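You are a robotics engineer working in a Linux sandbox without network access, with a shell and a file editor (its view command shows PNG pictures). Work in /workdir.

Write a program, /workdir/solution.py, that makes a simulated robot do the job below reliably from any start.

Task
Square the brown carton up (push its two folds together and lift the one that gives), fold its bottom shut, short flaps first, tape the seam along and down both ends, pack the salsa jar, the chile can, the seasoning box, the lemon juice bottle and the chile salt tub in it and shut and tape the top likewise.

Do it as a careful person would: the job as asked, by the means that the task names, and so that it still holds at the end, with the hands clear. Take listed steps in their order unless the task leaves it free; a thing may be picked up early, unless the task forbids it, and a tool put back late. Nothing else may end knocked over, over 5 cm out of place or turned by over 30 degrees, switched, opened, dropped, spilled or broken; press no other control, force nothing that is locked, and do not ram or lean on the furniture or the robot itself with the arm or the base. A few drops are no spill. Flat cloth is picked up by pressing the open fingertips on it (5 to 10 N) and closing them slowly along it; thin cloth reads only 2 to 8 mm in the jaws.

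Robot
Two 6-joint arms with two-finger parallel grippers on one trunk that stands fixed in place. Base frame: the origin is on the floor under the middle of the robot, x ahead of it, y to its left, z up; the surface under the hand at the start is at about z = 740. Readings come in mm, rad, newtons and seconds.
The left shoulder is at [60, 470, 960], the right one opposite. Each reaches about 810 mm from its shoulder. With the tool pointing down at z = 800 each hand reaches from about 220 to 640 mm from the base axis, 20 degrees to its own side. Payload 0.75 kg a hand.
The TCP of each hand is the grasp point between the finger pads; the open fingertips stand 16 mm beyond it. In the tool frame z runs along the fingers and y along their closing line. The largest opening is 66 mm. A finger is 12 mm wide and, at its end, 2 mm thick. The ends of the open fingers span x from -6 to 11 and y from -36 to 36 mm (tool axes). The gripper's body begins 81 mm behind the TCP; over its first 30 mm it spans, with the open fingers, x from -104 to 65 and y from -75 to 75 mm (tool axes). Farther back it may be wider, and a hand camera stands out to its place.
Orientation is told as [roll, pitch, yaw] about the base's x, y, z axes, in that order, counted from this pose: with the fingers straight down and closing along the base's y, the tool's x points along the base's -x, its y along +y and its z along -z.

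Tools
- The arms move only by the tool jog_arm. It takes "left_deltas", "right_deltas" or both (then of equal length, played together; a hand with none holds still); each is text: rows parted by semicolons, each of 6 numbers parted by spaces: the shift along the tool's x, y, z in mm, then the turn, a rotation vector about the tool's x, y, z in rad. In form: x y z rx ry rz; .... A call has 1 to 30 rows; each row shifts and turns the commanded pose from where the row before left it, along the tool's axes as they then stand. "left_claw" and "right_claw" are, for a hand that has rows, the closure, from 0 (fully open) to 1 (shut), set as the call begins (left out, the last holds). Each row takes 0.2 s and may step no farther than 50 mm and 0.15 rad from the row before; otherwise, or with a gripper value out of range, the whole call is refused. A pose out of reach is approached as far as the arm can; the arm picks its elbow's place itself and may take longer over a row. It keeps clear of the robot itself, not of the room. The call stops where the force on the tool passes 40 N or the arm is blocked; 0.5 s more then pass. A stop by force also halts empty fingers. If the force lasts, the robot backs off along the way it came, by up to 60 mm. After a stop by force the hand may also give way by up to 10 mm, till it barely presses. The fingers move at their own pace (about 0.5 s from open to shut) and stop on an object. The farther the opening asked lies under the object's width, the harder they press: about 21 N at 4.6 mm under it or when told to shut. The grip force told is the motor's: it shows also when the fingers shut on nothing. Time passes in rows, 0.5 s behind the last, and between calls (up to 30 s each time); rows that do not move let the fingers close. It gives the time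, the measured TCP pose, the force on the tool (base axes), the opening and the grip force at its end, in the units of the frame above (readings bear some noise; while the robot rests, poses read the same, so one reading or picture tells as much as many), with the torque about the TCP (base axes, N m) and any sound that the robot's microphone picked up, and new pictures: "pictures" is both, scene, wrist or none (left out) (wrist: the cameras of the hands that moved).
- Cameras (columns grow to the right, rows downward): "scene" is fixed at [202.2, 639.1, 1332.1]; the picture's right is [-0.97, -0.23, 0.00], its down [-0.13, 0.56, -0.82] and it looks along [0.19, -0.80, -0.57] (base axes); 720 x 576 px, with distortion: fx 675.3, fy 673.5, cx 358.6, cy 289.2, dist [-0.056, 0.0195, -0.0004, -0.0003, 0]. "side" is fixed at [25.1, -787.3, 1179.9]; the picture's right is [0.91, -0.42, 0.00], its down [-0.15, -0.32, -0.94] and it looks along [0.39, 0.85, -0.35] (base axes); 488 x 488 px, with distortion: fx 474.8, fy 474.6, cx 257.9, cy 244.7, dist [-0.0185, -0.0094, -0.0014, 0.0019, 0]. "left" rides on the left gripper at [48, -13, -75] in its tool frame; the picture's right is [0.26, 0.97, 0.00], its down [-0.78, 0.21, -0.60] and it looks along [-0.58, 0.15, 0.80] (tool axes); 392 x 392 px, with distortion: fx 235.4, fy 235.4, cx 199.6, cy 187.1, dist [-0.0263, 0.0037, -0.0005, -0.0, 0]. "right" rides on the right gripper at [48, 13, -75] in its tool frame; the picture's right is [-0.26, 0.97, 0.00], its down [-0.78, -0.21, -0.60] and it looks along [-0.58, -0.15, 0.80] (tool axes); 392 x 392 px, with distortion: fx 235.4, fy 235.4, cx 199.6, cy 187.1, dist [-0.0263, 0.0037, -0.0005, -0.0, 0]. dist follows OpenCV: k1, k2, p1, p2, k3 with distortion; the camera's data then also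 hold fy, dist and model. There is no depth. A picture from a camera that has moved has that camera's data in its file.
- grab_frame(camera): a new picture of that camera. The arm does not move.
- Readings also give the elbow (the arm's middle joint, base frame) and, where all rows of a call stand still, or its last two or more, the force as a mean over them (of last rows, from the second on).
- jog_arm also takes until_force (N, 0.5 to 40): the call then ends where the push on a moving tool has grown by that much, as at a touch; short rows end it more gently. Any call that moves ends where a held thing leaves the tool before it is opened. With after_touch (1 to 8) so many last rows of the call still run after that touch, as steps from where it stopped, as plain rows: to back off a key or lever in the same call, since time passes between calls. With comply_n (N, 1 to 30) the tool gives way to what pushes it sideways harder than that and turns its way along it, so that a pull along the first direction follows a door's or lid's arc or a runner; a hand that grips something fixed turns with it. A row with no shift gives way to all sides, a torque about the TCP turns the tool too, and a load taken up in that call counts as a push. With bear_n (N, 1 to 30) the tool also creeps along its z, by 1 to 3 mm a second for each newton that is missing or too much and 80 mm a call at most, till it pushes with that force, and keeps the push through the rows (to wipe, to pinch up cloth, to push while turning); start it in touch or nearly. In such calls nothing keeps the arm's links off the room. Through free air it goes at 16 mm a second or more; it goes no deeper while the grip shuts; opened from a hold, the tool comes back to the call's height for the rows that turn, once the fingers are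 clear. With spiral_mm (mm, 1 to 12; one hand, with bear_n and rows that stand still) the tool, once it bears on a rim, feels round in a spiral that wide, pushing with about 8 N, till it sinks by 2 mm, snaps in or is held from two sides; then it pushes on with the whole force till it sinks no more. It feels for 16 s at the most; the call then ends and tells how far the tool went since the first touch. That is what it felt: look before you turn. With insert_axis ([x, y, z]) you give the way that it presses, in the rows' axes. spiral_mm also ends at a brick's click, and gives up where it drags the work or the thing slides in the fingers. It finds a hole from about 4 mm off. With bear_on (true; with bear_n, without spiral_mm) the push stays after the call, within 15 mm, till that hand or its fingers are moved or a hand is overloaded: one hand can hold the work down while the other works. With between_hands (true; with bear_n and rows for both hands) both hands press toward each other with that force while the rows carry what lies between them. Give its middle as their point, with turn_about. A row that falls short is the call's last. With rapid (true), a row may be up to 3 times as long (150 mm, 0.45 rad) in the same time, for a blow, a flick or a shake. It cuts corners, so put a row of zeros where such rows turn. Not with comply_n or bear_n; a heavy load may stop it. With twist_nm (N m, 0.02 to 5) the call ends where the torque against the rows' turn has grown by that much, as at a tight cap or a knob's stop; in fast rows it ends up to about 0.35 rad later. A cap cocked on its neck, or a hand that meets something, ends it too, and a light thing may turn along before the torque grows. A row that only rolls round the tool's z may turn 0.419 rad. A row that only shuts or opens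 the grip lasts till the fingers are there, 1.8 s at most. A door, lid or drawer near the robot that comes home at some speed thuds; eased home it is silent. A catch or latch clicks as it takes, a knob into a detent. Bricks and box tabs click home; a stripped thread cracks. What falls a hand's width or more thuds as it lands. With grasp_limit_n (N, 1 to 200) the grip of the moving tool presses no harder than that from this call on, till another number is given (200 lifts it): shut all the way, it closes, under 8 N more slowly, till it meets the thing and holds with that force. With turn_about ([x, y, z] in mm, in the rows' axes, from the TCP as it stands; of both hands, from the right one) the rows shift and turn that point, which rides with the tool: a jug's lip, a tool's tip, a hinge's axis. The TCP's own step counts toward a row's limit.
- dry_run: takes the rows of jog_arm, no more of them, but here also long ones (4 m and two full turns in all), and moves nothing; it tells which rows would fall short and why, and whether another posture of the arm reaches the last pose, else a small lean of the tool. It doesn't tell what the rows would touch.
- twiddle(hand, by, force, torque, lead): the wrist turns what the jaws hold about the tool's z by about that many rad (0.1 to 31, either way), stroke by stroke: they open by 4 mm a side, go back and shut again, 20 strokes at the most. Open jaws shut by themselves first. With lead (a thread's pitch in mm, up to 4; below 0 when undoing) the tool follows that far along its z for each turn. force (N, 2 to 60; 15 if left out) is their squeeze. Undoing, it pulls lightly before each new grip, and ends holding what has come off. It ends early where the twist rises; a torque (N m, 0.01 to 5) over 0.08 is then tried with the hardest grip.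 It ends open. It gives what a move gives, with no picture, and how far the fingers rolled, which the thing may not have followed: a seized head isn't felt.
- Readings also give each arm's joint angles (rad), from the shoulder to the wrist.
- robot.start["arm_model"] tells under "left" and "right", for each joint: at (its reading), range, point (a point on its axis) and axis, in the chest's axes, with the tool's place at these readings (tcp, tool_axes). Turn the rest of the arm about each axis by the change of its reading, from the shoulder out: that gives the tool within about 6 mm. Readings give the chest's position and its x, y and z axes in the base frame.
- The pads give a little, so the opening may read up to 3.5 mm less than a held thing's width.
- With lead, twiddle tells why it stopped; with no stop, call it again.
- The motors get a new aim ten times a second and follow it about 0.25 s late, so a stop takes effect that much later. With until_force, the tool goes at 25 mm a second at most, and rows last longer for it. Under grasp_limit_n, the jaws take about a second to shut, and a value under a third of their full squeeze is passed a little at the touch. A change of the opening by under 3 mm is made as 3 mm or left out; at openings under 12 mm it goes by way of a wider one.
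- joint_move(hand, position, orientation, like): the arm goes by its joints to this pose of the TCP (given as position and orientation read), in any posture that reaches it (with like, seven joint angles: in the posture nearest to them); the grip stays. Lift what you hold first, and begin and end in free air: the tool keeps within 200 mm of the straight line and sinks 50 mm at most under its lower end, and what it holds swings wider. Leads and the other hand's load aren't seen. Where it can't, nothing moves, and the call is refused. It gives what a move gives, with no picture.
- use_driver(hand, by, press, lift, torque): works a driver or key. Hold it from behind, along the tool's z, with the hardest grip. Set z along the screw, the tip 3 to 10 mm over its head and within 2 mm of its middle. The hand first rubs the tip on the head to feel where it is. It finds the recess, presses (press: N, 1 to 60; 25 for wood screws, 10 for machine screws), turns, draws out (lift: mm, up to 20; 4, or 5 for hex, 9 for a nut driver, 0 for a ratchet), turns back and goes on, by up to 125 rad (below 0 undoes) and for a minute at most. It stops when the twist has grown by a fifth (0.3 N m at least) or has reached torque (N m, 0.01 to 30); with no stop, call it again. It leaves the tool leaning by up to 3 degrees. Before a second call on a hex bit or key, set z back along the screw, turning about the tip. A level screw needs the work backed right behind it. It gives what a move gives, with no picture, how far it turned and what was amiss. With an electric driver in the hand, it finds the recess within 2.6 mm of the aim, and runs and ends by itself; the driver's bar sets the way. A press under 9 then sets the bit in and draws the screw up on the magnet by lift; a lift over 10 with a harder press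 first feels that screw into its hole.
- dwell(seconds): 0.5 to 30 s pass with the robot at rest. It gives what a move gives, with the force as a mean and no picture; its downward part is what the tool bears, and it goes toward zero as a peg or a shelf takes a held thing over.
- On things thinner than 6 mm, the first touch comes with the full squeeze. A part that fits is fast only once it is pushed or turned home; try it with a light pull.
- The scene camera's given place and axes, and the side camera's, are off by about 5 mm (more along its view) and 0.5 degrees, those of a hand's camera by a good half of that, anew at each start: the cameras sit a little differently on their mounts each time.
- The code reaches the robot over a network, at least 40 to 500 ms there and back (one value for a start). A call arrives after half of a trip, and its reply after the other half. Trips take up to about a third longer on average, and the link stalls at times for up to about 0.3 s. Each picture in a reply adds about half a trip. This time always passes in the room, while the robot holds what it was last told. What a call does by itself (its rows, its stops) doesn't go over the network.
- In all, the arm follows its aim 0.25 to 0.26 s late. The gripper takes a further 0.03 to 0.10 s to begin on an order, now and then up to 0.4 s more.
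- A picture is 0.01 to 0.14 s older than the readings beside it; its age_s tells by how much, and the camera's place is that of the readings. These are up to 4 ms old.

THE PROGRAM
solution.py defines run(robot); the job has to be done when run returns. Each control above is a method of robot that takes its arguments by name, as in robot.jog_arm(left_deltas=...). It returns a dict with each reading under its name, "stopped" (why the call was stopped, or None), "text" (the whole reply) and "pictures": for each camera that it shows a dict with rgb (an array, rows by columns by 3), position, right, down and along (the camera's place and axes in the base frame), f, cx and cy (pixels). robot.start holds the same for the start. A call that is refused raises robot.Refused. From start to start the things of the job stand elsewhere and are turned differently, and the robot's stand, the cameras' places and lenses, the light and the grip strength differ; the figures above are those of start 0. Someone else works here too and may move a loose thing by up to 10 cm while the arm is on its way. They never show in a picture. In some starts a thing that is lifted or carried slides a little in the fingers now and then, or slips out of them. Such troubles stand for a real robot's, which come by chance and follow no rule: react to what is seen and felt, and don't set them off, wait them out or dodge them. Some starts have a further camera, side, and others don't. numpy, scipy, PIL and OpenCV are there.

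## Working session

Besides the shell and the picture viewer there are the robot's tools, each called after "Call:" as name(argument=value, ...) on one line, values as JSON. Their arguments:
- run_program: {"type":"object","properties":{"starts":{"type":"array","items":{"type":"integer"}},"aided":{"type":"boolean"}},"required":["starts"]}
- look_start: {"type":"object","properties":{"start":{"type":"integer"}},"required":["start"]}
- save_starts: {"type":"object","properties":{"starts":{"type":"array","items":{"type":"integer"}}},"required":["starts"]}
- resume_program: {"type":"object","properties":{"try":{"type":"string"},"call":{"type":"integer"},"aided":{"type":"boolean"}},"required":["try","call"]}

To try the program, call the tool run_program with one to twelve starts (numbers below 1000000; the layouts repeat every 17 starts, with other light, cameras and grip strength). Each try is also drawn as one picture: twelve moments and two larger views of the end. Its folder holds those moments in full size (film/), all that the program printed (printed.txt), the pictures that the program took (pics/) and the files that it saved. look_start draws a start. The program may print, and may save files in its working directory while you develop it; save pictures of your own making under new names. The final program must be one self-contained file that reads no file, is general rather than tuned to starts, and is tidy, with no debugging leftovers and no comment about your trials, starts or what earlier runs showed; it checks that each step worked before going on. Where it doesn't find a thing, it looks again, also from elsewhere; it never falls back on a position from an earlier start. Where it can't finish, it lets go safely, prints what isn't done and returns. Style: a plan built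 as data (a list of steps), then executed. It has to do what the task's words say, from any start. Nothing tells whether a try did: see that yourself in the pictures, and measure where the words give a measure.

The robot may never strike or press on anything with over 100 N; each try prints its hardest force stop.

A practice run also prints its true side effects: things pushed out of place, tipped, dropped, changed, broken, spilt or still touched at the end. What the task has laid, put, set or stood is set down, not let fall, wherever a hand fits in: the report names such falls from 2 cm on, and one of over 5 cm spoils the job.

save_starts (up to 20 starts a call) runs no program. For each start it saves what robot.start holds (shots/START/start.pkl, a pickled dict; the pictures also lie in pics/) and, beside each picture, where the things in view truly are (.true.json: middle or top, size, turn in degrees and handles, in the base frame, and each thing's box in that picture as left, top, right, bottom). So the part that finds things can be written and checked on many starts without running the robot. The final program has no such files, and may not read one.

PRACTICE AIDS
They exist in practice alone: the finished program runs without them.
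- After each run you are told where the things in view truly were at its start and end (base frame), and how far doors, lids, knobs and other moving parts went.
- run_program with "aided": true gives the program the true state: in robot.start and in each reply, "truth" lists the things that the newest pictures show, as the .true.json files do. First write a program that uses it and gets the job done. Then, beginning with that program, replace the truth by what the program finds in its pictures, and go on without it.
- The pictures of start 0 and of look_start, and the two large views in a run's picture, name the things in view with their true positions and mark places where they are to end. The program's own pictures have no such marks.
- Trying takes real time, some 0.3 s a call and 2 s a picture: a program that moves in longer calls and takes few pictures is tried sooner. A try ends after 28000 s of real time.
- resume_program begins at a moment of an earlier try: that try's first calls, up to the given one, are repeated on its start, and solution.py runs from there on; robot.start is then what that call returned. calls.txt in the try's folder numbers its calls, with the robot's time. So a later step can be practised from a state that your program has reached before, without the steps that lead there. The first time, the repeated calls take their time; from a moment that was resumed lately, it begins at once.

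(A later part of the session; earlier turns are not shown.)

View /workdir/pics/m0.png

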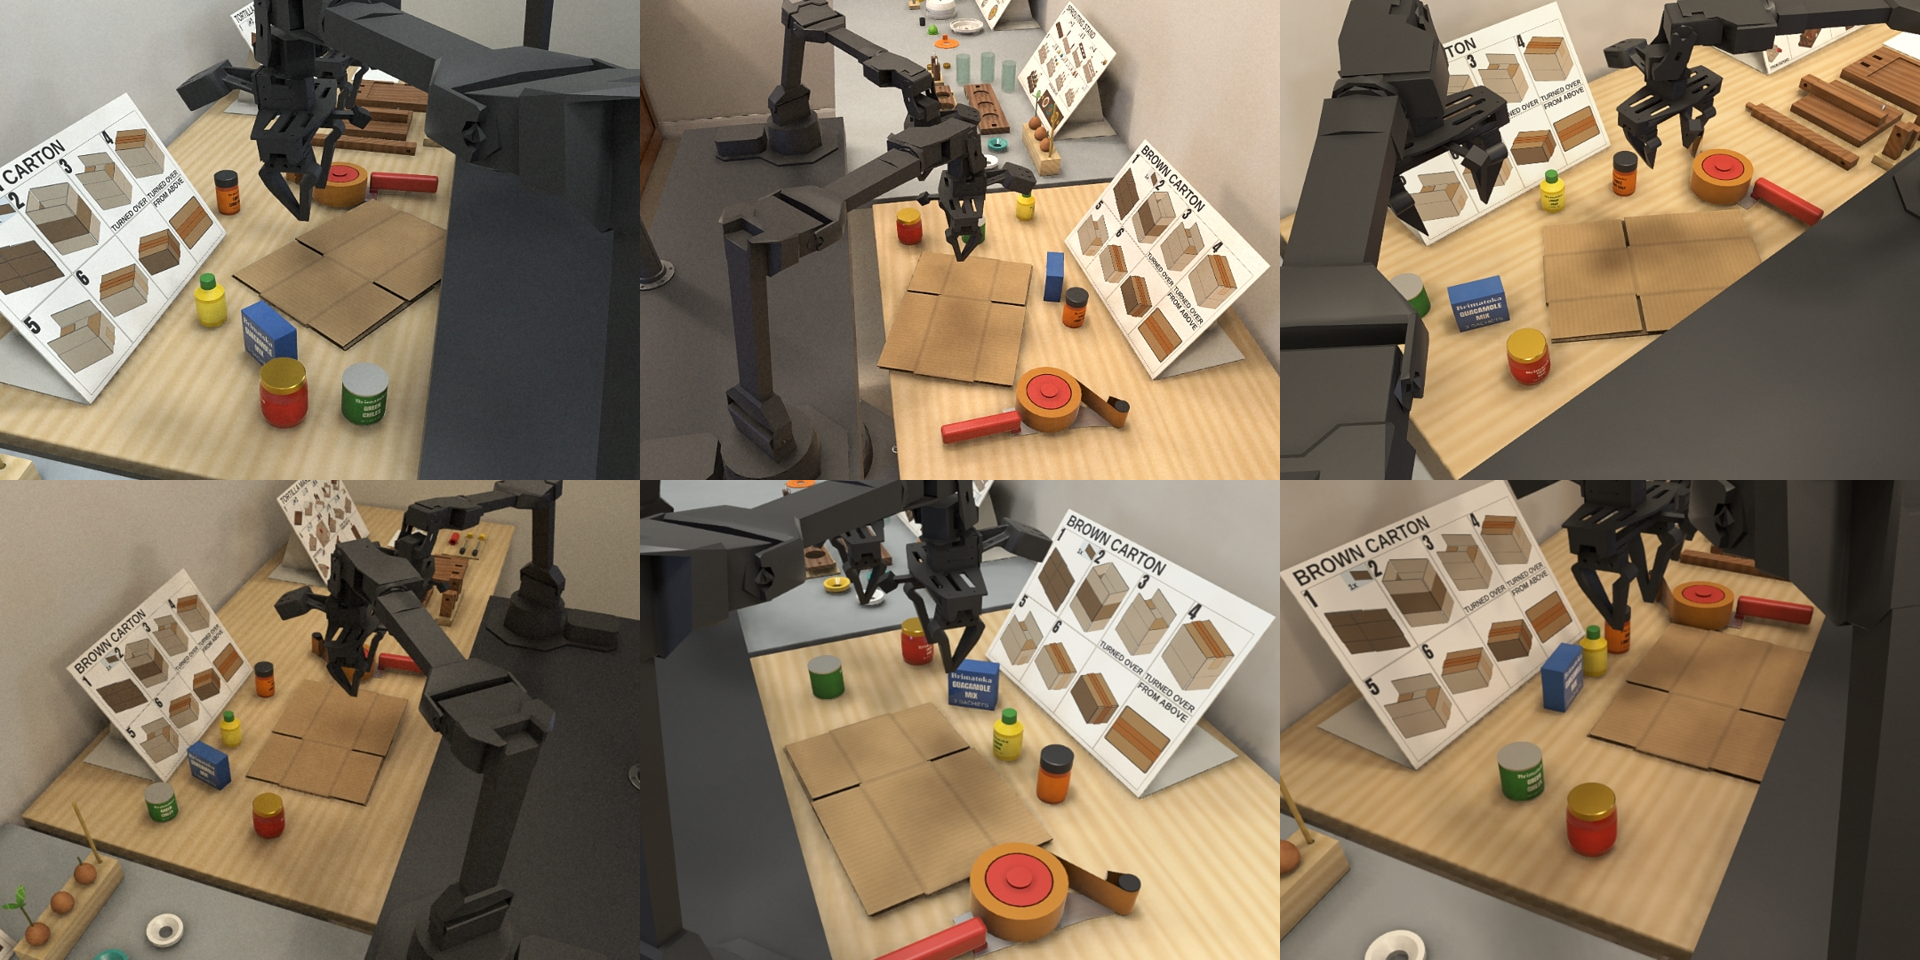

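View /workdir/pics/m1.png

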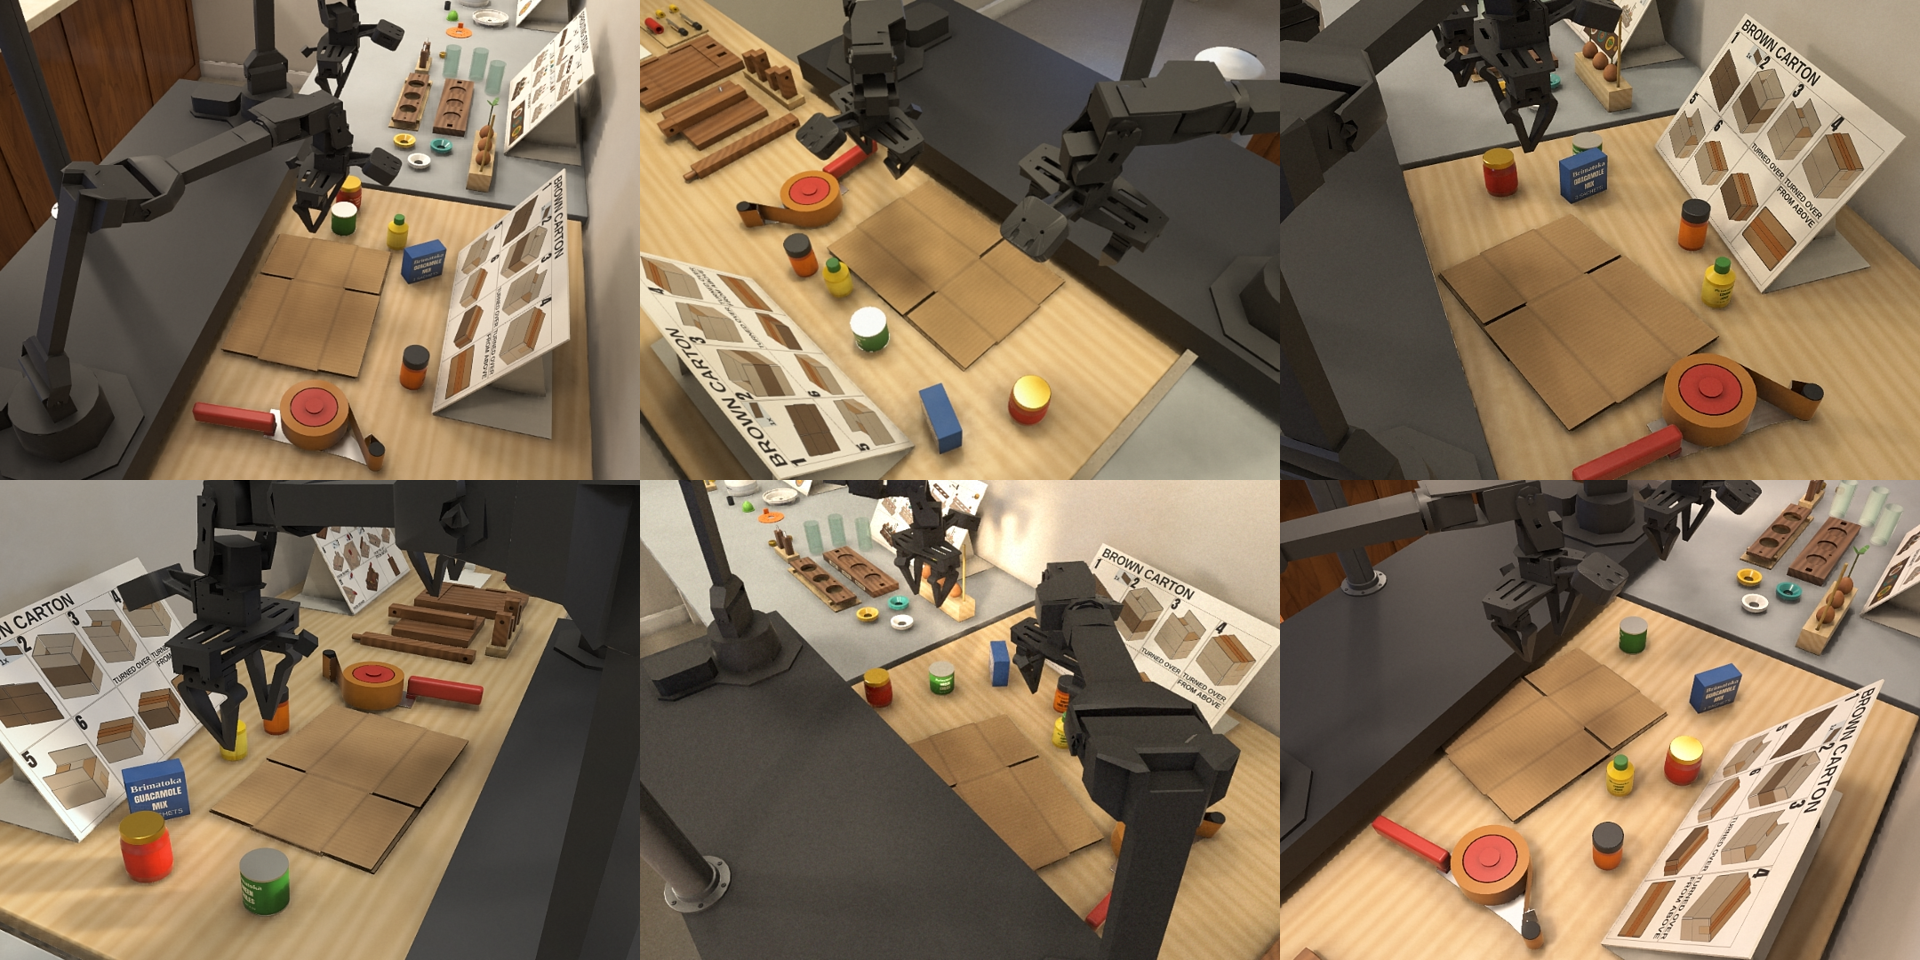

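View /workdir/pics/m2.png

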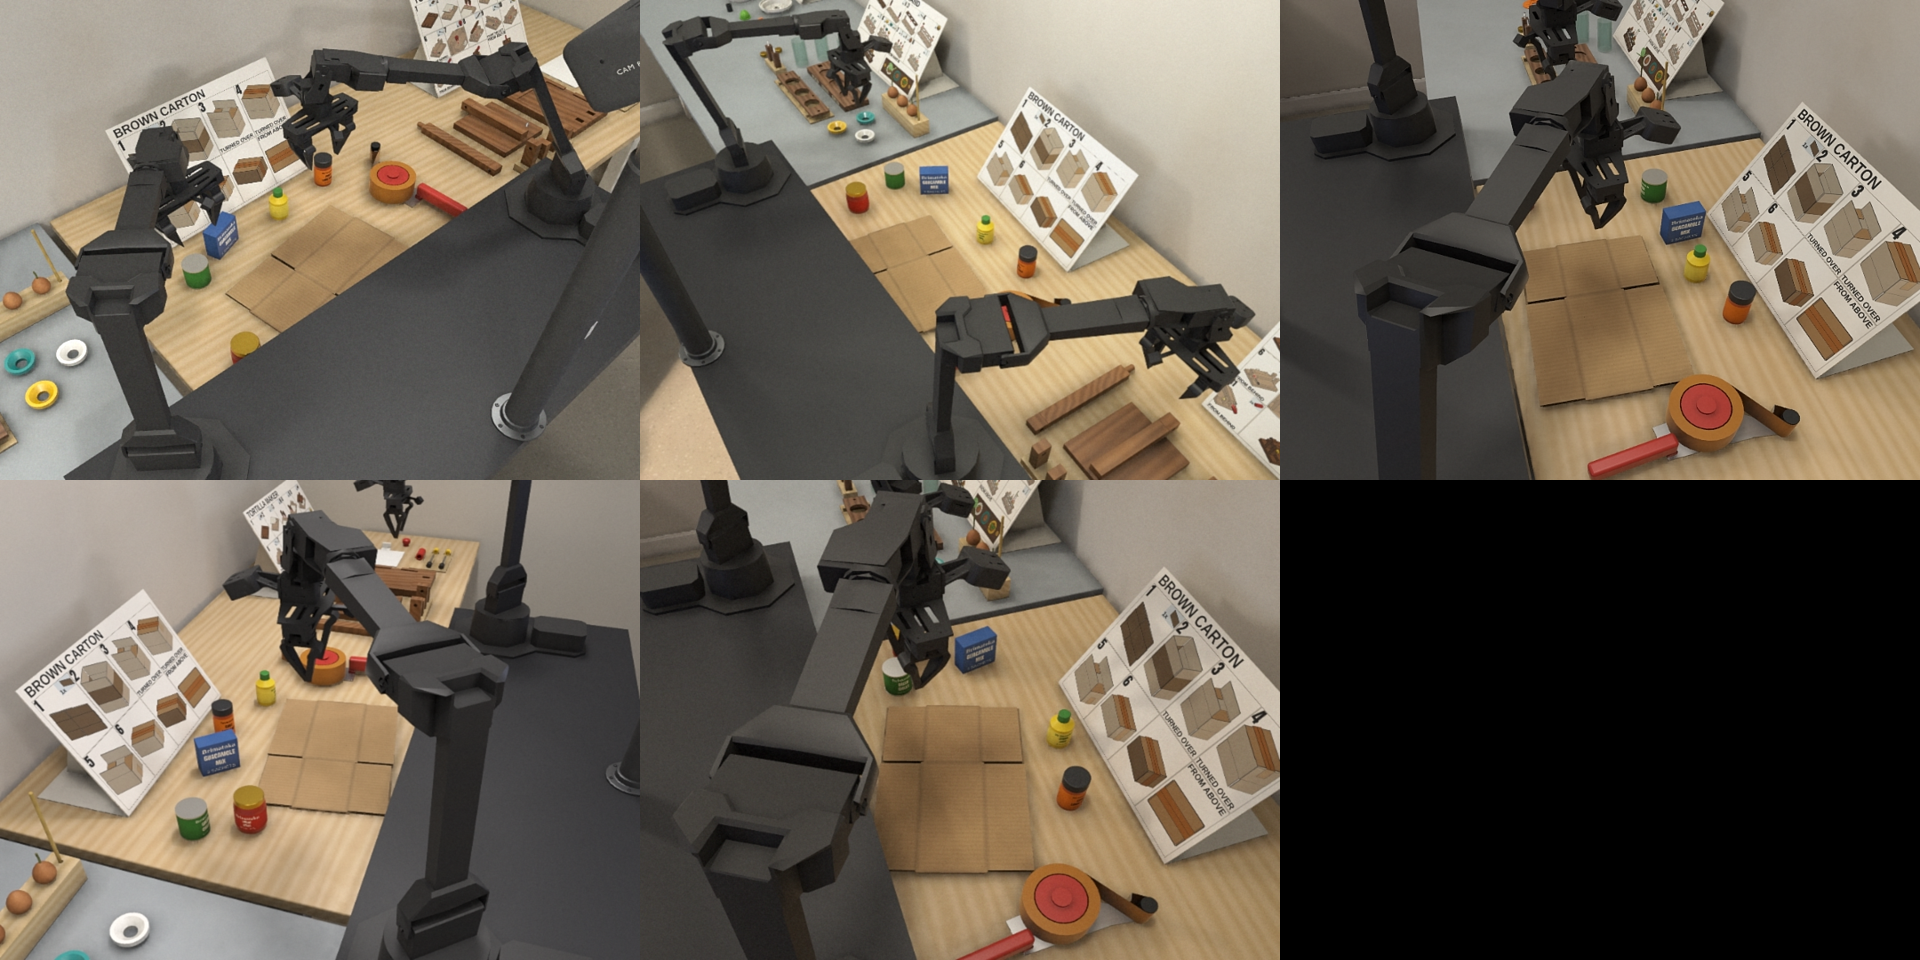

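```bash
cd /workdir; python3 -c "
from PIL import Image
a=Image.open('shots/4/pics/000_scene.png').crop((370,20,720,390)).resize((1050,1110),Image.LANCZOS)
a.save('pics/board.png')
M=Image.new('RGB',(1600,1200))
M.paste(Image.open('shots/4/pics/000_scene.png').crop((280,400,600,576)).resize((800,440),Image.LANCZOS),(0,0))
M.paste(Image.open('shots/8/pics/000_scene.png').crop((320,400,640,576)).resize((800,440),Image.LANCZOS),(800,0))
M.paste(Image.open('shots/11/pics/000_scene.png').crop((90,390,330,576)).resize((800,620),Image.LANCZOS),(0,450))
M.paste(Image.open('shots/6/pics/000_scene.png').crop((200,430,460,576)).resize((800,450),Image.LANCZOS),(800,450))
M.save('pics/gun.png')
"
```

```text
(no output)
```

View /workdir/pics/board.png

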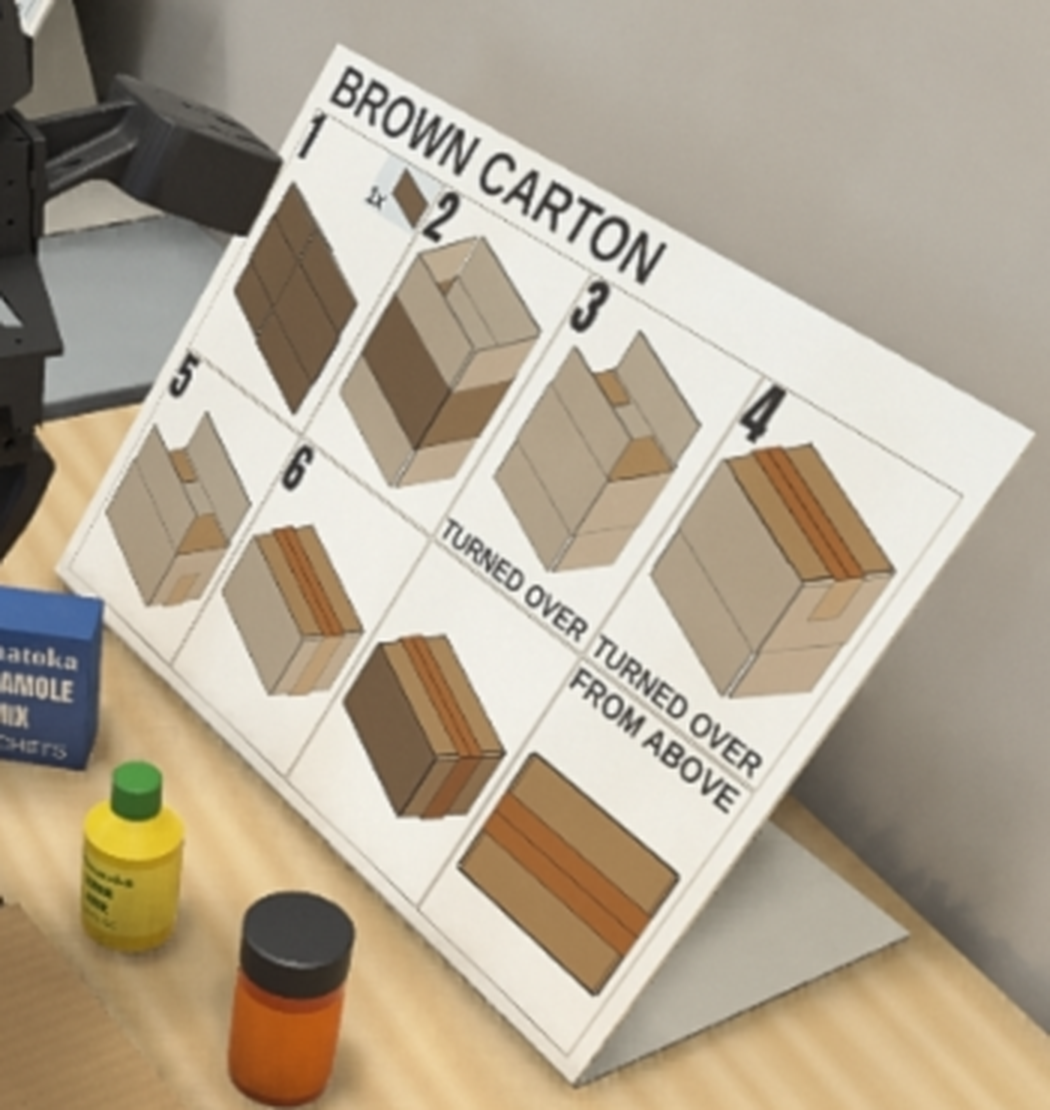

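View /workdir/pics/gun.png

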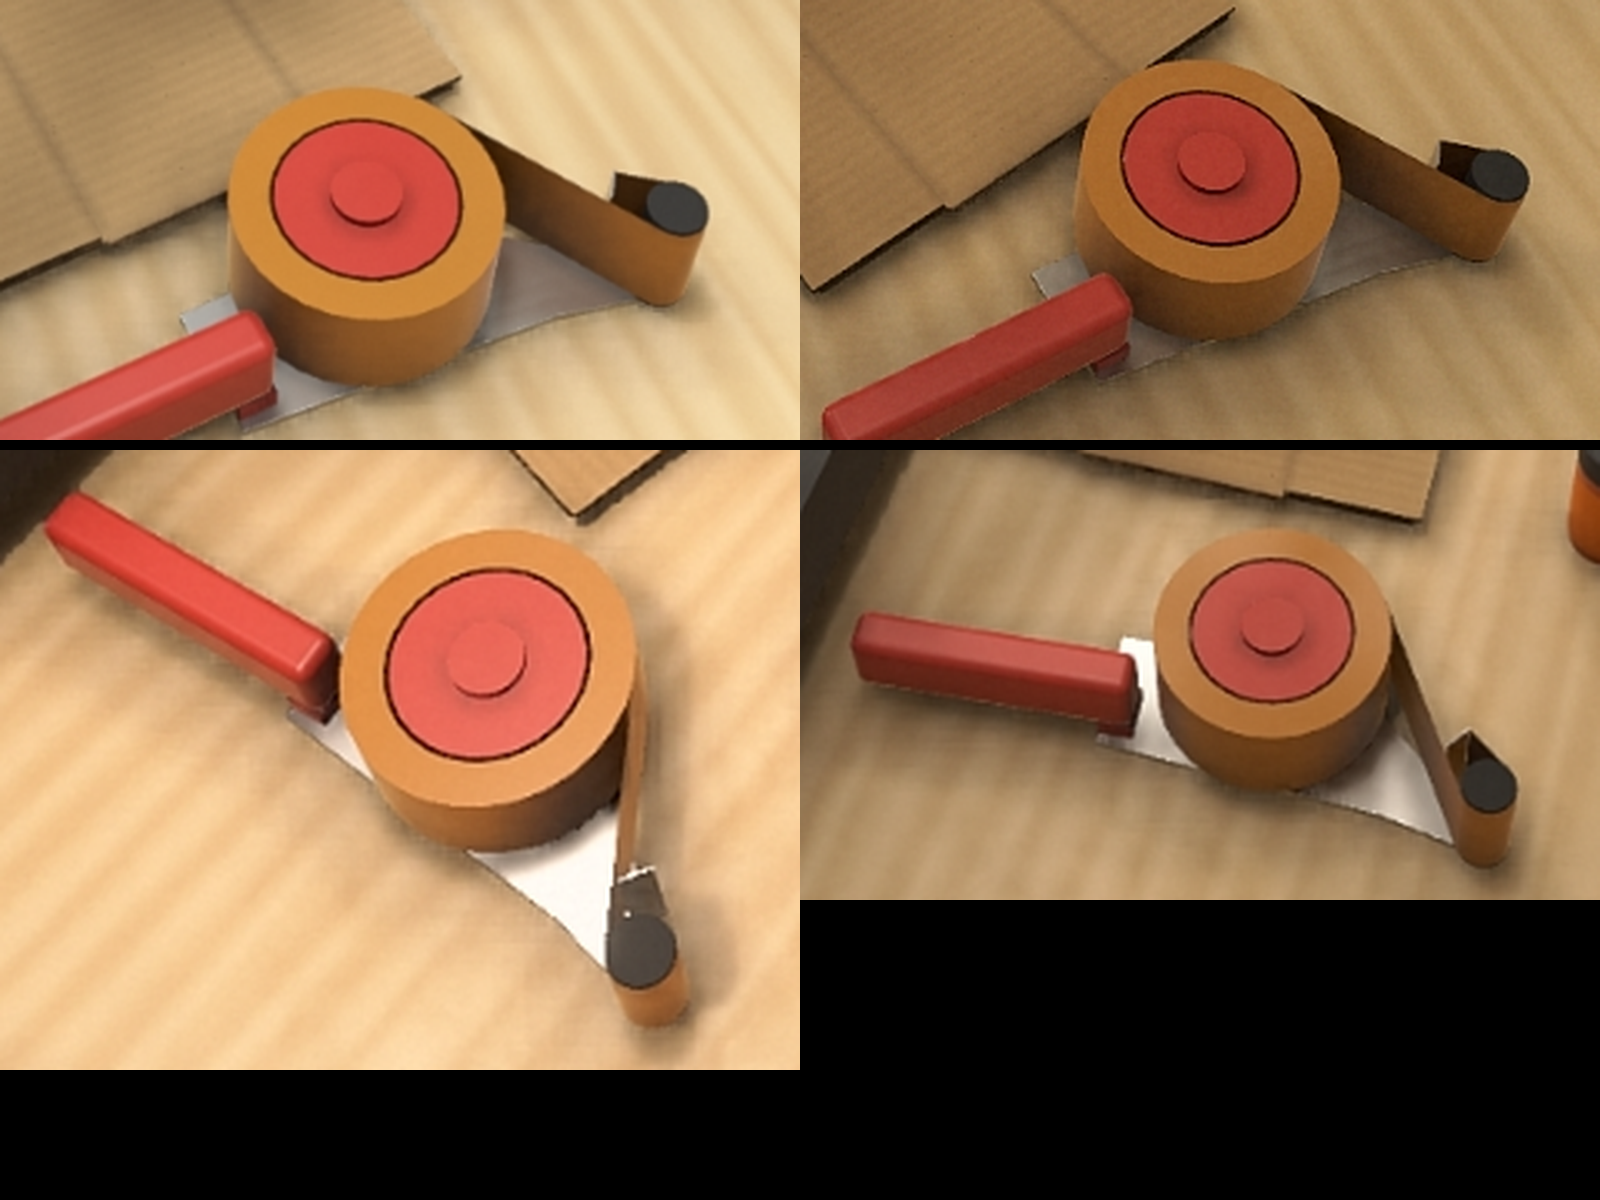

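```bash
mkdir -p /workdir/dev && cd /workdir && cat > dev/base.py <<'EOF'
import numpy as np, json, os, sys, time, pickle
from scipy.spatial.transform import Rotation as Rot
np.set_printoptions(precision=2, suppress=True, linewidth=200)
R0 = np.diag([-1.0, 1.0, -1.0])
def rpy2R(o): return Rot.from_euler('xyz', o).as_matrix() @ R0
def R2rpy(R): return Rot.from_matrix(R @ R0).as_euler('xyz')
def rv(v): return Rot.from_rotvec(v).as_matrix()
def logR(R): return Rot.from_matrix(R).as_rotvec()
def unit(v): v=np.asarray(v,float); return v/np.linalg.norm(v)
def frame(z, y=None, x=None):
    z=unit(z)
    if y is not None:
        y=np.asarray(y,float); y=unit(y-z*(y@z)); x=np.cross(y,z)
    else:
        x=np.asarray(x,float); x=unit(x-z*(x@z)); y=np.cross(z,x)
    return np.column_stack([x,y,z])
def pose(r,h): return np.array(r[h+'_position'],float), rpy2R(r[h+'_orientation'])
def rows_between(p0,R0_,p1,R1,step=40,turn=0.12,n=None):
    w=logR(R0_.T@R1)
    if n is None: n=max(1,int(np.ceil(max(np.linalg.norm(p1-p0)/step,np.linalg.norm(w)/turn))))
    rows=[];R=R0_
    for i in range(n):
        rows.append(np.r_[R.T@((p1-p0)/n), w/n]); R=R@rv(w/n)
    return rows
def txt(rows): return '; '.join(' '.join('%.4f'%v for v in r) for r in rows)
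EOF
cat > solution.py <<'EOF'
import os, sys
def run(robot):
    print(os.getcwd(), sys.path, os.listdir('.'), __file__ if '__file__' in globals() else None)
    print([a for a in dir(robot) if not a.startswith('_')])
    try:
        sys.path.insert(0,'/workdir/dev')
        import base
        print('import ok')
    except Exception as e: print('import fails',e)
    z='0 0 0 0 0 0'
    for i in range(3):
        r=robot.jog_arm(left_deltas=z,right_deltas=z)
        print(r['time_s'],r['left_position'],r['right_position'],r['left_orientation'])
    for i in range(3):
        r=robot.jog_arm(left_deltas='0 0 20 0 0 0',right_deltas='0 0 20 0 0 0')
        print(r['time_s'],r['left_position'],r['right_position'],r['left_orientation'])
    for i in range(3):
        r=robot.jog_arm(left_deltas='0 0 -20 0 0 0',right_deltas='0 0 -20 0 0 0')
        print(r['time_s'],r['left_position'],r['right_position'],r['left_orientation'])
    for i in range(3):
        r=robot.jog_arm(left_deltas=z,right_deltas=z)
        print(r['time_s'],r['left_position'],r['right_position'],r['left_orientation'])
    print(r['text']); print(r.keys())
    r=robot.grab_frame(camera='right'); print(r.keys(), r['text'])
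    print(r.get('truth'))
    r=robot.dry_run(right_deltas='0 0 100 0 0 0; -500 0 0 0 0 0'); print(r)
EOF
```

```text
(no output)
```

Call:
run_program(starts=[0], aided=true)

```text
start 0: the program ran to its end; ended at 12 s after 14 calls; force stops 0; side effects: none; picture: runs/002_start0/film.png
truly, at the start (base frame, mm): brown carton middle [344.0, -85.0, 742.0], turned -122.0 degrees; salsa jar middle [342.0, 190.0, 778.0], turned 100.0 degrees; brown carton inside top [304.0, -60.0, 813.0], turned -122.0 degrees; chile can middle [251.0, 164.0, 770.0], turned -148.0 degrees; seasoning box middle [386.0, 105.0, 779.0], turned 142.0 degrees; lemon juice bottle middle [493.0, 44.0, 782.0], turned 34.0 degrees; chile salt tub middle [582.0, -267.0, 781.0], turned -111.0 degrees; brown carton back top flap middle [346.0, -251.0, 751.0], turned to 0.0 degrees (shut 90.0, open 0.0); brown carton back wall middle [271.0, -204.0, 751.0], turned to 178.0 degrees (shut 90.0, open 0.0); brown carton right top flap middle [324.0, -279.0, 744.0], turned to -0.0 degrees (shut 90.0, open 0.0); brown carton front top flap middle [420.0, -132.0, 742.0], turned to 0.0 degrees (shut 90.0, open 0.0); brown carton right wall middle [252.0, -234.0, 744.0], turned to 2.0 degrees (shut 90.0, open 0.0); red tape gun middle [356.0, -383.0, 769.0], turned 5.0 degrees; brown carton left top flap middle [435.0, -100.0, 748.0], turned to 0.0 degrees (shut 90.0, open 0.0); brown carton left wall middle [363.0, -55.0, 748.0], turned to 2.0 degrees (shut 90.0, open 0.0); brown carton back bottom flap middle [195.0, -157.0, 751.0], turned to 0.0 degrees (shut 90.0, open 0.0)
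truly, at the end (base frame, mm): brown carton middle [344.0, -85.0, 742.0], turned -122.0 degrees; salsa jar middle [342.0, 190.0, 778.0], turned 100.0 degrees; brown carton inside top [304.0, -60.0, 813.0], turned -122.0 degrees; chile can middle [251.0, 164.0, 770.0], turned -148.0 degrees; seasoning box middle [386.0, 105.0, 779.0], turned 142.0 degrees; lemon juice bottle middle [493.0, 44.0, 782.0], turned 34.0 degrees; chile salt tub middle [582.0, -267.0, 781.0], turned -111.0 degrees; brown carton back top flap middle [346.0, -251.0, 751.0], turned to 0.0 degrees (shut 90.0, open 0.0); brown carton back wall middle [271.0, -204.0, 751.0], turned to 178.0 degrees (shut 90.0, open 0.0); brown carton right top flap middle [324.0, -279.0, 744.0], turned to -0.0 degrees (shut 90.0, open 0.0); brown carton front top flap middle [420.0, -132.0, 742.0], turned to 0.0 degrees (shut 90.0, open 0.0); brown carton right wall middle [252.0, -234.0, 744.0], turned to 2.0 degrees (shut 90.0, open 0.0); red tape gun middle [356.0, -383.0, 769.0], turned 5.0 degrees; brown carton left top flap middle [435.0, -100.0, 748.0], turned to 0.0 degrees (shut 90.0, open 0.0); brown carton left wall middle [363.0, -55.0, 748.0], turned to 2.0 degrees (shut 90.0, open 0.0); brown carton back bottom flap middle [195.0, -157.0, 751.0], turned to 0.0 degrees (shut 90.0, open 0.0)
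truly, parts that move: brown carton back top flap turns from 90 (shut) to 0 (open) degrees: 0 at the start, 0 to 0 on the way, 0 at the end; brown carton back wall turns from 90 (shut) to 0 (open) degrees: 178 at the start, 178 to 178 on the way, 178 at the end; brown carton right top flap turns from 90 (shut) to 0 (open) degrees: -0 at the start, -0 to -0 on the way, -0 at the end; brown carton front top flap turns from 90 (shut) to 0 (open) degrees: 0 at the start, 0 to 0 on the way, 0 at the end; brown carton right wall turns from 90 (shut) to 0 (open) degrees: 2 at the start, 2 to 2 on the way, 2 at the end; brown carton left top flap turns from 90 (shut) to 0 (open) degrees: 0 at the start, 0 to 0 on the way, 0 at the end; brown carton left wall turns from 90 (shut) to 0 (open) degrees: 2 at the start, 2 to 2 on the way, 2 at the end; brown carton back bottom flap turns from 90 (shut) to 0 (open) degrees: 0 at the start, 0 to 0 on the way, 0 at the end
'yaw': -122.0}, {'name': 'chile can', 'centre': [251.0, 164.0, 770.0], 'size': [54.0, 54.0, 60.0], 'yaw': -148.0, 'tilt': 0, 'foot_top_z': [740.0, 800.0]}, {'name': 'seasoning box', 'centre': [386.0, 105.0, 779.0], 'size': [76.0, 34.0, 78.0], 'yaw': 142.0, 'tilt': 0, 'foot_top_z': [740.0, 818.0]}, {'name': 'lemon juice bottle', 'centre': [493.0, 44.0, 782.0], 'size': [42.0, 42.0, 84.0], 'yaw': 34.0, 'tilt': 0, 'foot_top_z': [740.0, 824.0]}, {'name': 'chile salt tub', 'centre': [582.0, -267.0, 781.0], 'size': [43.0, 43.0, 82.0], 'yaw': -111.0, 'tilt': 0, 'foot_top_z': [740.0, 822.0]}, {'name': 'brown carton back top flap', 'centre': [346.0, -251.0, 751.0], 'handles': [[369.0, -265.0, 751.0]], 'moves': 'turns', 'axis': [0.53, 0.85, 0.0], 'pivot': [316.0, -232.0, 751.0], 'now': 0.0, 'shut_open': [90.0, 0.0]}, {'name': 'brown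 carton back wall', 'centre': [271.0, -204.0, 751.0], 'moves': 'turns', 'axis': [-0.85, 0.53, 0.0], 'pivot': [215.0, -293.0, 749.0], 'now': 178.0, 'shut_open': [90.0, 0.0]}, {'name': 'brown carton right top flap', 'centre': [324.0, -279.0, 744.0], 'handles': [[347.0, -293.0, 744.0]], 'moves': 'turns', 'axis': [-0.53, -0.85, 0.03], 'pivot': [294.0, -260.0, 744.0], 'now': -0.0, 'shut_open': [90.0, 0.0]}, {'name': 'brown carton front top flap', 'centre': [420.0, -132.0, 742.0], 'handles': [[443.0, -146.0, 742.0]], 'moves': 'turns', 'axis': [-0.53, -0.85, 0.0], 'pivot': [389.0, -113.0, 742.0], 'now': 0.0, 'shut_open': [90.0, 0.0]}, {'name': 'brown carton right wall', 'centre': [252.0, -234.0, 744.0], 'moves': 'turns', 'axis': [-0.85, 0.53, 0.0], 'pivot': [289.0, -174.0, 743.0], 'now': 2.0, 'shut_open': [90.0, 0.0]}, {'name': 'red tape gun', 'centre': [356.0, -383.0, 769.0], 'size': [307.0, 125.0, 58.0], 'yaw': 5.0, 'tilt': 0, 'foot_top_z': [740.0, 798.0], 'handles': [[264.0, -408.0, 769.0]]}, {'name': 'brown carton left top flap', 'centre': [435.0, -100.0, 748.0], 'handles': [[458.0, -114.0, 748.0]], 'moves': 'turns', 'axis': [0.53, 0.85, -0.03], 'pivot': [405.0, -81.0, 748.0], 'now': 0.0, 'shut_open': [90.0, 0.0]}, {'name': 'brown carton left wall', 'centre': [363.0, -55.0, 748.0], 'moves': 'turns', 'axis': [-0.85, 0.53, 0.0], 'pivot': [326.0, -115.0, 749.0], 'now': 2.0, 'shut_open': [90.0, 0.0]}, {'name': 'brown carton back bottom flap', 'centre': [195.0, -157.0, 751.0], 'handles': [[154.0, -172.0, 751.0]], 'moves': 'turns', 'axis': [-0.53, -0.85, 0.0], 'pivot': [225.0, -176.0, 751.0], 'now': 0.0, 'shut_open': [90.0, 0.0]}], 'pictures': {}}
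```

```bash
cd /workdir; ls -R runs | head -50; cut -c1-600 runs/002_start0/printed.txt | head -70; cat runs/002_start0/calls.txt
```

```text
runs:
002_start0

runs/002_start0:
calls.txt
film
film.png
pics
printed.txt
solution.py

runs/002_start0/film:
00_0s.png
01_0s.png
02_6s.png
03_6s.png
04_6s.png
05_6s.png
06_11s.png
07_11s.png
08_11s.png
09_11s.png
10_12s.png
11_12s.png

runs/002_start0/pics:
000_left.json
000_left.png
000_right.json
000_right.png
000_scene.json
000_scene.png
000_side.json
000_side.png
015_right.json
015_right.png
['Refused', 'start']
import ok
1.1 [329.8, 125.2, 1035.0] [359.1, -212.4, 997.9] [0.012, 0.011, -0.004]
2.0 [329.8, 125.2, 1035.1] [359.0, -212.4, 997.9] [0.012, 0.011, -0.004]
2.9 [329.9, 125.1, 1035.1] [359.0, -212.4, 997.9] [0.012, 0.011, -0.004]
3.8 [330.2, 125.2, 1018.1] [359.3, -212.5, 983.7] [0.01, 0.009, -0.003]
4.7 [330.0, 124.8, 1001.3] [359.7, -212.2, 963.1] [0.003, 0.005, -0.003]
5.6 [329.9, 125.3, 981.0] [359.4, -212.5, 943.5] [0.003, 0.004, -0.003]
6.6 [328.9, 126.5, 992.0] [358.0, -213.5, 951.7] [0.017, 0.016, -0.004]
7.5 [329.3, 125.9, 1010.0] [358.6, -212.5, 970.5] [0.021, 0.017, -0.003]
8.4 [329.9, 125.5, 1029.8] [358.6, -212.5, 990.1] [0.021, 0.017, -0.003]
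9.2 [329.8, 125.3, 1030.6] [358.6, -212.6, 990.4] [0.021, 0.017, -0.003]
10.2 [329.8, 125.3, 1030.9] [358.5, -212.5, 990.5] [0.021, 0.017, -0.003]
11.1 [329.9, 125.2, 1031.1] [358.6, -212.5, 990.8] [0.019, 0.017, -0.003]
time_s: 11.1
left_position: [329.9, 125.2, 1031.1]
left_orientation: [0.019, 0.017, -0.003]
left_wrist_force: [-3.4, 4.0, -5.0]
left_mean force: [-2.93, 4.0, -5.39]
left_ft_torque: [-0.21, -0.1, -0.04]
left_finger_gap: 66.0
left_gripper_force: 0.1
left_joint angles: [0.906, 0.291, 0.0, 1.278, 0.002, 1.599, 0.902]
left_elbow: [148.3, 357.2, 1230.1]
right_position: [358.6, -212.5, 990.8]
right_orientation: [-0.019, 0.021, 0.003]
right_wrist_force: [1.7, 0.5, -4.6]
right_mean force: [1.31, 1.64, -5.31]
right_ft_torque: [0.21, -0.22, -0.02]
right_finger_gap: 66.0
right_gripper_force: 0.0
right_joint angles: [0.712, 0.157, 0.0, 1.604, -0.002, 1.41, 0.707]
right_elbow: [140.0, -401.1, 1247.2]
left joints allow a turn about the tool's z of: [3.84, -2.094]
right joints allow a turn about the tool's z of: [2.269, -3.665]
chest position: [0.1, 0.0, 959.9]
chest axes: [[1.0, 0.0, 0.0], [0.0, 1.0, 0.0], [0.0, 0.0, 1.0]]
dict_keys(['stopped', 'text', 'time_s', 'left_position', 'left_orientation', 'left_wrist_force', 'left_mean force', 'left_ft_torque', 'left_finger_gap', 'left_gripper_force', 'left_joint angles', 'left_elbow', 'right_position', 'right_orientation', 'right_wrist_force', 'right_mean force', 'right_ft_torque', 'right_finger_gap', 'right_gripper_force', 'right_joint angles', 'right_elbow', "left joints allow a turn about the tool's z of", "right joints allow a turn about the tool's z of", 'chest position', 'chest axes', 'truth', 'pictures'])
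dict_keys(['stopped', 'text', 'taken', 'truth', 'pictures']) taken
[{'name': 'brown carton', 'centre': [344.0, -85.0, 742.0], 'size': [210.0, 106.0, 4.0], 'yaw': -122.0, 'tilt': 0, 'foot_top_z': [740.0, 743.0]}, {'name': 'salsa jar', 'centre': [342.0, 190.0, 778.0], 'size': [56.0, 56.0, 76.0], 'yaw': 100.0, 'tilt': 0, 'foot_top_z': [740.0, 816.0]}, {'name': 'brown carton inside', 'top': [304.0, -60.0, 813.0], 'size': [198.0, 128.0], 'yaw': -122.0}, {'name': 'chile can', 'centre': [251.0, 164.0, 770.0], 'size': [54.0, 54.0, 60.0], 'yaw': -148.0, 'tilt': 0, 'foot_top_z': [740.0, 800.0]}, {'name': 'seasoning box', 'centre': [386.0, 105.0, 779.0], 'size': [76.0, 
{'stopped': None, 'text': 'right hand would fall short: row 2 (row 2: the arm is stretched; short by 270.0 mm and 0.0 rad; no clear posture reaches the last pose from here)', 'right hand would fall short': 'row 2 (row 2: the arm is stretched; short by 270.0 mm and 0.0 rad; no clear posture reaches the last pose from here)', 'truth': [{'name': 'brown carton', 'centre': [344.0, -85.0, 742.0], 'size': [210.0, 106.0, 4.0], 'yaw': -122.0, 'tilt': 0, 'foot_top_z': [740.0, 743.0]}, {'name': 'salsa jar', 'centre': [342.0, 190.0, 778.0], 'size': [56.0, 56.0, 76.0], 'yaw': 100.0, 'tilt': 0, 'foot_top_z'
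1 1.1 s jog_arm
2 2.0 s jog_arm
3 2.9 s jog_arm
4 3.8 s jog_arm
5 4.7 s jog_arm
6 5.6 s jog_arm
7 6.6 s jog_arm
8 7.5 s jog_arm
9 8.4 s jog_arm
10 9.2 s jog_arm
11 10.2 s jog_arm
12 11.1 s jog_arm
13 11.2 s grab_frame
14 11.5 s dry_run
```

```bash
cd /workdir && cat >> dev/base.py <<'EOF'

class Kin:
    """product of exponentials from arm_model"""
    def __init__(s, m, chest):
        idx=[0,1,3,4,5,6]
        s.q0=np.array(m['at'])[idx]; s.lim=np.array(m['range'])[idx]
        s.pt=np.array(m['point'])[idx]+chest; s.ax=np.array([unit(a) for a in np.array(m['axis'])[idx]])
        s.p0=np.array(m['tcp'])+chest
        u,_,vt=np.linalg.svd(np.array(m['tool_axes']).T); s.R0=u@vt
    def chain(s,q):
        R=np.eye(3); t=np.zeros(3); pts=[]; axs=[]
        for i in range(6):
            pts.append(R@s.pt[i]+t); axs.append(R@s.ax[i])
            Ri=rv(s.ax[i]*(q[i]-s.q0[i]))
            t=R@(s.pt[i]-Ri@s.pt[i])+t; R=R@Ri
        return R@s.p0+t, R@s.R0, np.array(pts), np.array(axs)
    def fk(s,q): return s.chain(q)[:2]
    def jac(s,q):
        p,R,pts,axs=s.chain(q)
        return np.vstack([np.cross(axs,p-pts).T,axs.T])
    def ik(s,p,R,q,iters=60):
        q=np.array(q,float); W=np.array([1,1,1,200,200,200.])
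        for _ in range(iters):
            pc,Rc,pts,axs=s.chain(q)
            e=np.r_[p-pc,logR(R@Rc.T)]*W
            if np.linalg.norm(e)<0.05: break
            J=np.vstack([np.cross(axs,pc-pts).T,axs.T])*W[:,None]
            dq=J.T@np.linalg.solve(J@J.T+25*np.eye(6),e)
            dq*=min(1,0.3/np.abs(dq).max())
            q=np.clip(q+dq,s.lim[:,0],s.lim[:,1])
        return q,np.linalg.norm(e)
def q6(r,h): return np.array(r[h+'_joint angles'])[[0,1,3,4,5,6]]
def q7(q): return [float(v) for v in np.insert(q,2,0.0)]

class Bot:
    def __init__(s,robot):
        s.robot=robot; s.r=robot.start; s.log=[]
        s.cmd={h:pose(s.r,h) for h in('left','right')}
        s.npic=0
    def pose(s,h): return pose(s.r,h)
    def force(s,h): return np.array(s.r.get(h+'_mean force',s.r[h+'_wrist_force']))
    def jog(s,paths,claw={},**kw):
        """paths: hand -> list of (p,R) row poses"""
        n=max(len(v) for v in paths.values())
        for i0 in range(0,n,30):
            args=dict(kw); new={}
            m=min(30,n-i0)
            for h,pl in paths.items():
                p,R=s.cmd[h]; rows=[]
                for i in range(i0,i0+m):
                    p1,R1=pl[min(i,len(pl)-1)]
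                    rows.append(np.r_[R.T@(p1-p),logR(R.T@R1)]); p,R=p1,R1
                args[h+'_deltas']=txt(rows); new[h]=(p,R)
                if h in claw: args[h+'_claw']=claw[h]
            s.r=s.robot.jog_arm(**args)
            s.cmd.update(new)
            if s.r['stopped']:
                print('  STOP',s.r['stopped'])
                for h in paths: s.cmd[h]=s.pose(h)
                break
        return s.r
    def line(s,a,b,step=40,turn=0.12,n=None):
        (p0,Ra),(p1,Rb)=a,b; p1=np.array(p1,float)
        w=logR(Ra.T@Rb)
        if n is None: n=max(1,int(np.ceil(max(np.linalg.norm(p1-p0)/step,np.linalg.norm(w)/turn))))
        return [(p0+(p1-p0)*k/n,Ra@rv(w*k/n)) for k in range(1,n+1)]
    def go(s,tg,claw={},step=40,turn=0.12,**kw):
        tg={h:(np.array(p,float),R if R is not None else s.cmd[h][1]) for h,(p,R) in tg.items()}
        n=max(len(s.line(s.cmd[h],tg[h],step,turn)) for h in tg)
        return s.jog({h:s.line(s.cmd[h],tg[h],n=n) for h in tg},claw,**kw)
    def to(s,h,p,R=None,claw=None,**kw):
        return s.go({h:(p,R)},{h:claw} if claw is not None else {},**kw)
    def by(s,h,d,claw=None,**kw):
        return s.to(h,s.cmd[h][0]+np.array(d,float),None,claw,**kw)
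    def claw(s,h,c,**kw): return s.jog({h:[s.cmd[h]]*2},{h:c},**kw)
    def settle(s,h,p,R=None,tol=1.5,n=4):
        p=np.array(p,float)
        for i in range(n):
            pm,Rm=s.pose(h); e=p-pm
            w=logR(R@Rm.T) if R is not None else np.zeros(3)
            if np.linalg.norm(e)<tol and np.linalg.norm(w)<0.015: break
            pc,Rc=s.cmd[h]; s.to(h,pc+e,rv(w)@Rc)
    def show(s,tag=''):
        o=f"{tag} t={s.r['time_s']}"
        for h in('left','right'):
            o+=f" | {h[0]} p={s.pose(h)[0].round(0)} d={(s.cmd[h][0]-s.pose(h)[0]).round(0)} F={s.force(h).round(0)} g={s.r[h+'_finger_gap']}"
        print(o)
    def pic(s,cam,name=None):
        r=s.robot.grab_frame(camera=cam); pic=r['pictures'][cam]
        s.truth=r.get('truth')
        if name:
            from PIL import Image
            Image.fromarray(pic['rgb']).save(name+'.png')
            pickle.dump(dict(pic=pic,r={k:v for k,v in s.r.items() if k!='pictures'},truth=r.get('truth'),cmd=dict(s.cmd)),open(name+'.pkl','wb'))
        return pic
def thing(truth,name):
    for t in truth or []:
        if t['name']==name: return t
def brief(truth):
    o=''
    for t in truth or []:
        n=t['name'].replace('brown carton','').strip() or 'carton'
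        if 'now' in t: o+=f" {''.join(w[0] for w in n.split()).upper()}={t['now']:.0f}"
        elif n in('carton','red tape gun'): o+=f" {n}{np.array(t['centre']).astype(int)} yaw{t['yaw']:.0f} tilt{t['tilt']}"
    return o
CAMR={'left':np.array([[0.26,0.97,0.0],[-0.78,0.21,-0.60],[-0.58,0.15,0.80]]).T,'right':np.array([[-0.26,0.97,0.0],[-0.78,-0.21,-0.60],[-0.58,-0.15,0.80]]).T}
CAMP={'left':np.array([48,-13,-75.]),'right':np.array([48,13,-75.])}
EOF
cat > dev/mont.py <<'EOF'
import sys,glob
from PIL import Image,ImageDraw
# usage: mont.py out cols size files...
out,cols,size=sys.argv[1],int(sys.argv[2]),int(sys.argv[3]); fs=sys.argv[4:]
ims=[Image.open(f).convert('RGB') for f in fs]
ims=[i.resize((size,int(i.size[1]*size/i.size[0])),Image.LANCZOS) for i in ims]
H=max(i.size[1] for i in ims)
M=Image.new('RGB',(cols*size,H*((len(ims)+cols-1)//cols)))
for k,(i,f) in enumerate(zip(ims,fs)):
    ImageDraw.Draw(i).text((3,3),f.split('/')[-1][:-4],fill=(0,255,255))
    M.paste(i,((k%cols)*size,(k//cols)*H))
M.save(out)
EOF
cat > solution.py <<'EOF'
import sys; sys.path.insert(0,'/workdir/dev')
from base import *
def run(robot):
    b=Bot(robot)
    h='right'
    k=0
    for p,rpy in [((400,-383,900),(0,0,0)),((470,-383,830),(0,0.3,0)),((500,-383,830),(0,0.6,0)),((300,-383,850),(0,0.3,0)),
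                  ((470,-400,830),(0,0.0,1.2)),((470,-360,830),(0,0.0,-1.2)),((500,-340,830),(0,0.0,-2.0)),((380,-383,950),(0,0.5,0)),((300,-150,1000),(0,0.6,0.3))]:
        R=rpy2R(rpy)
        b.to(h,p,R); b.show(k); b.pic(h,f'g{k}'); k+=1
    b.pic('scene','s0')
EOF
```

```text
(no output)
```

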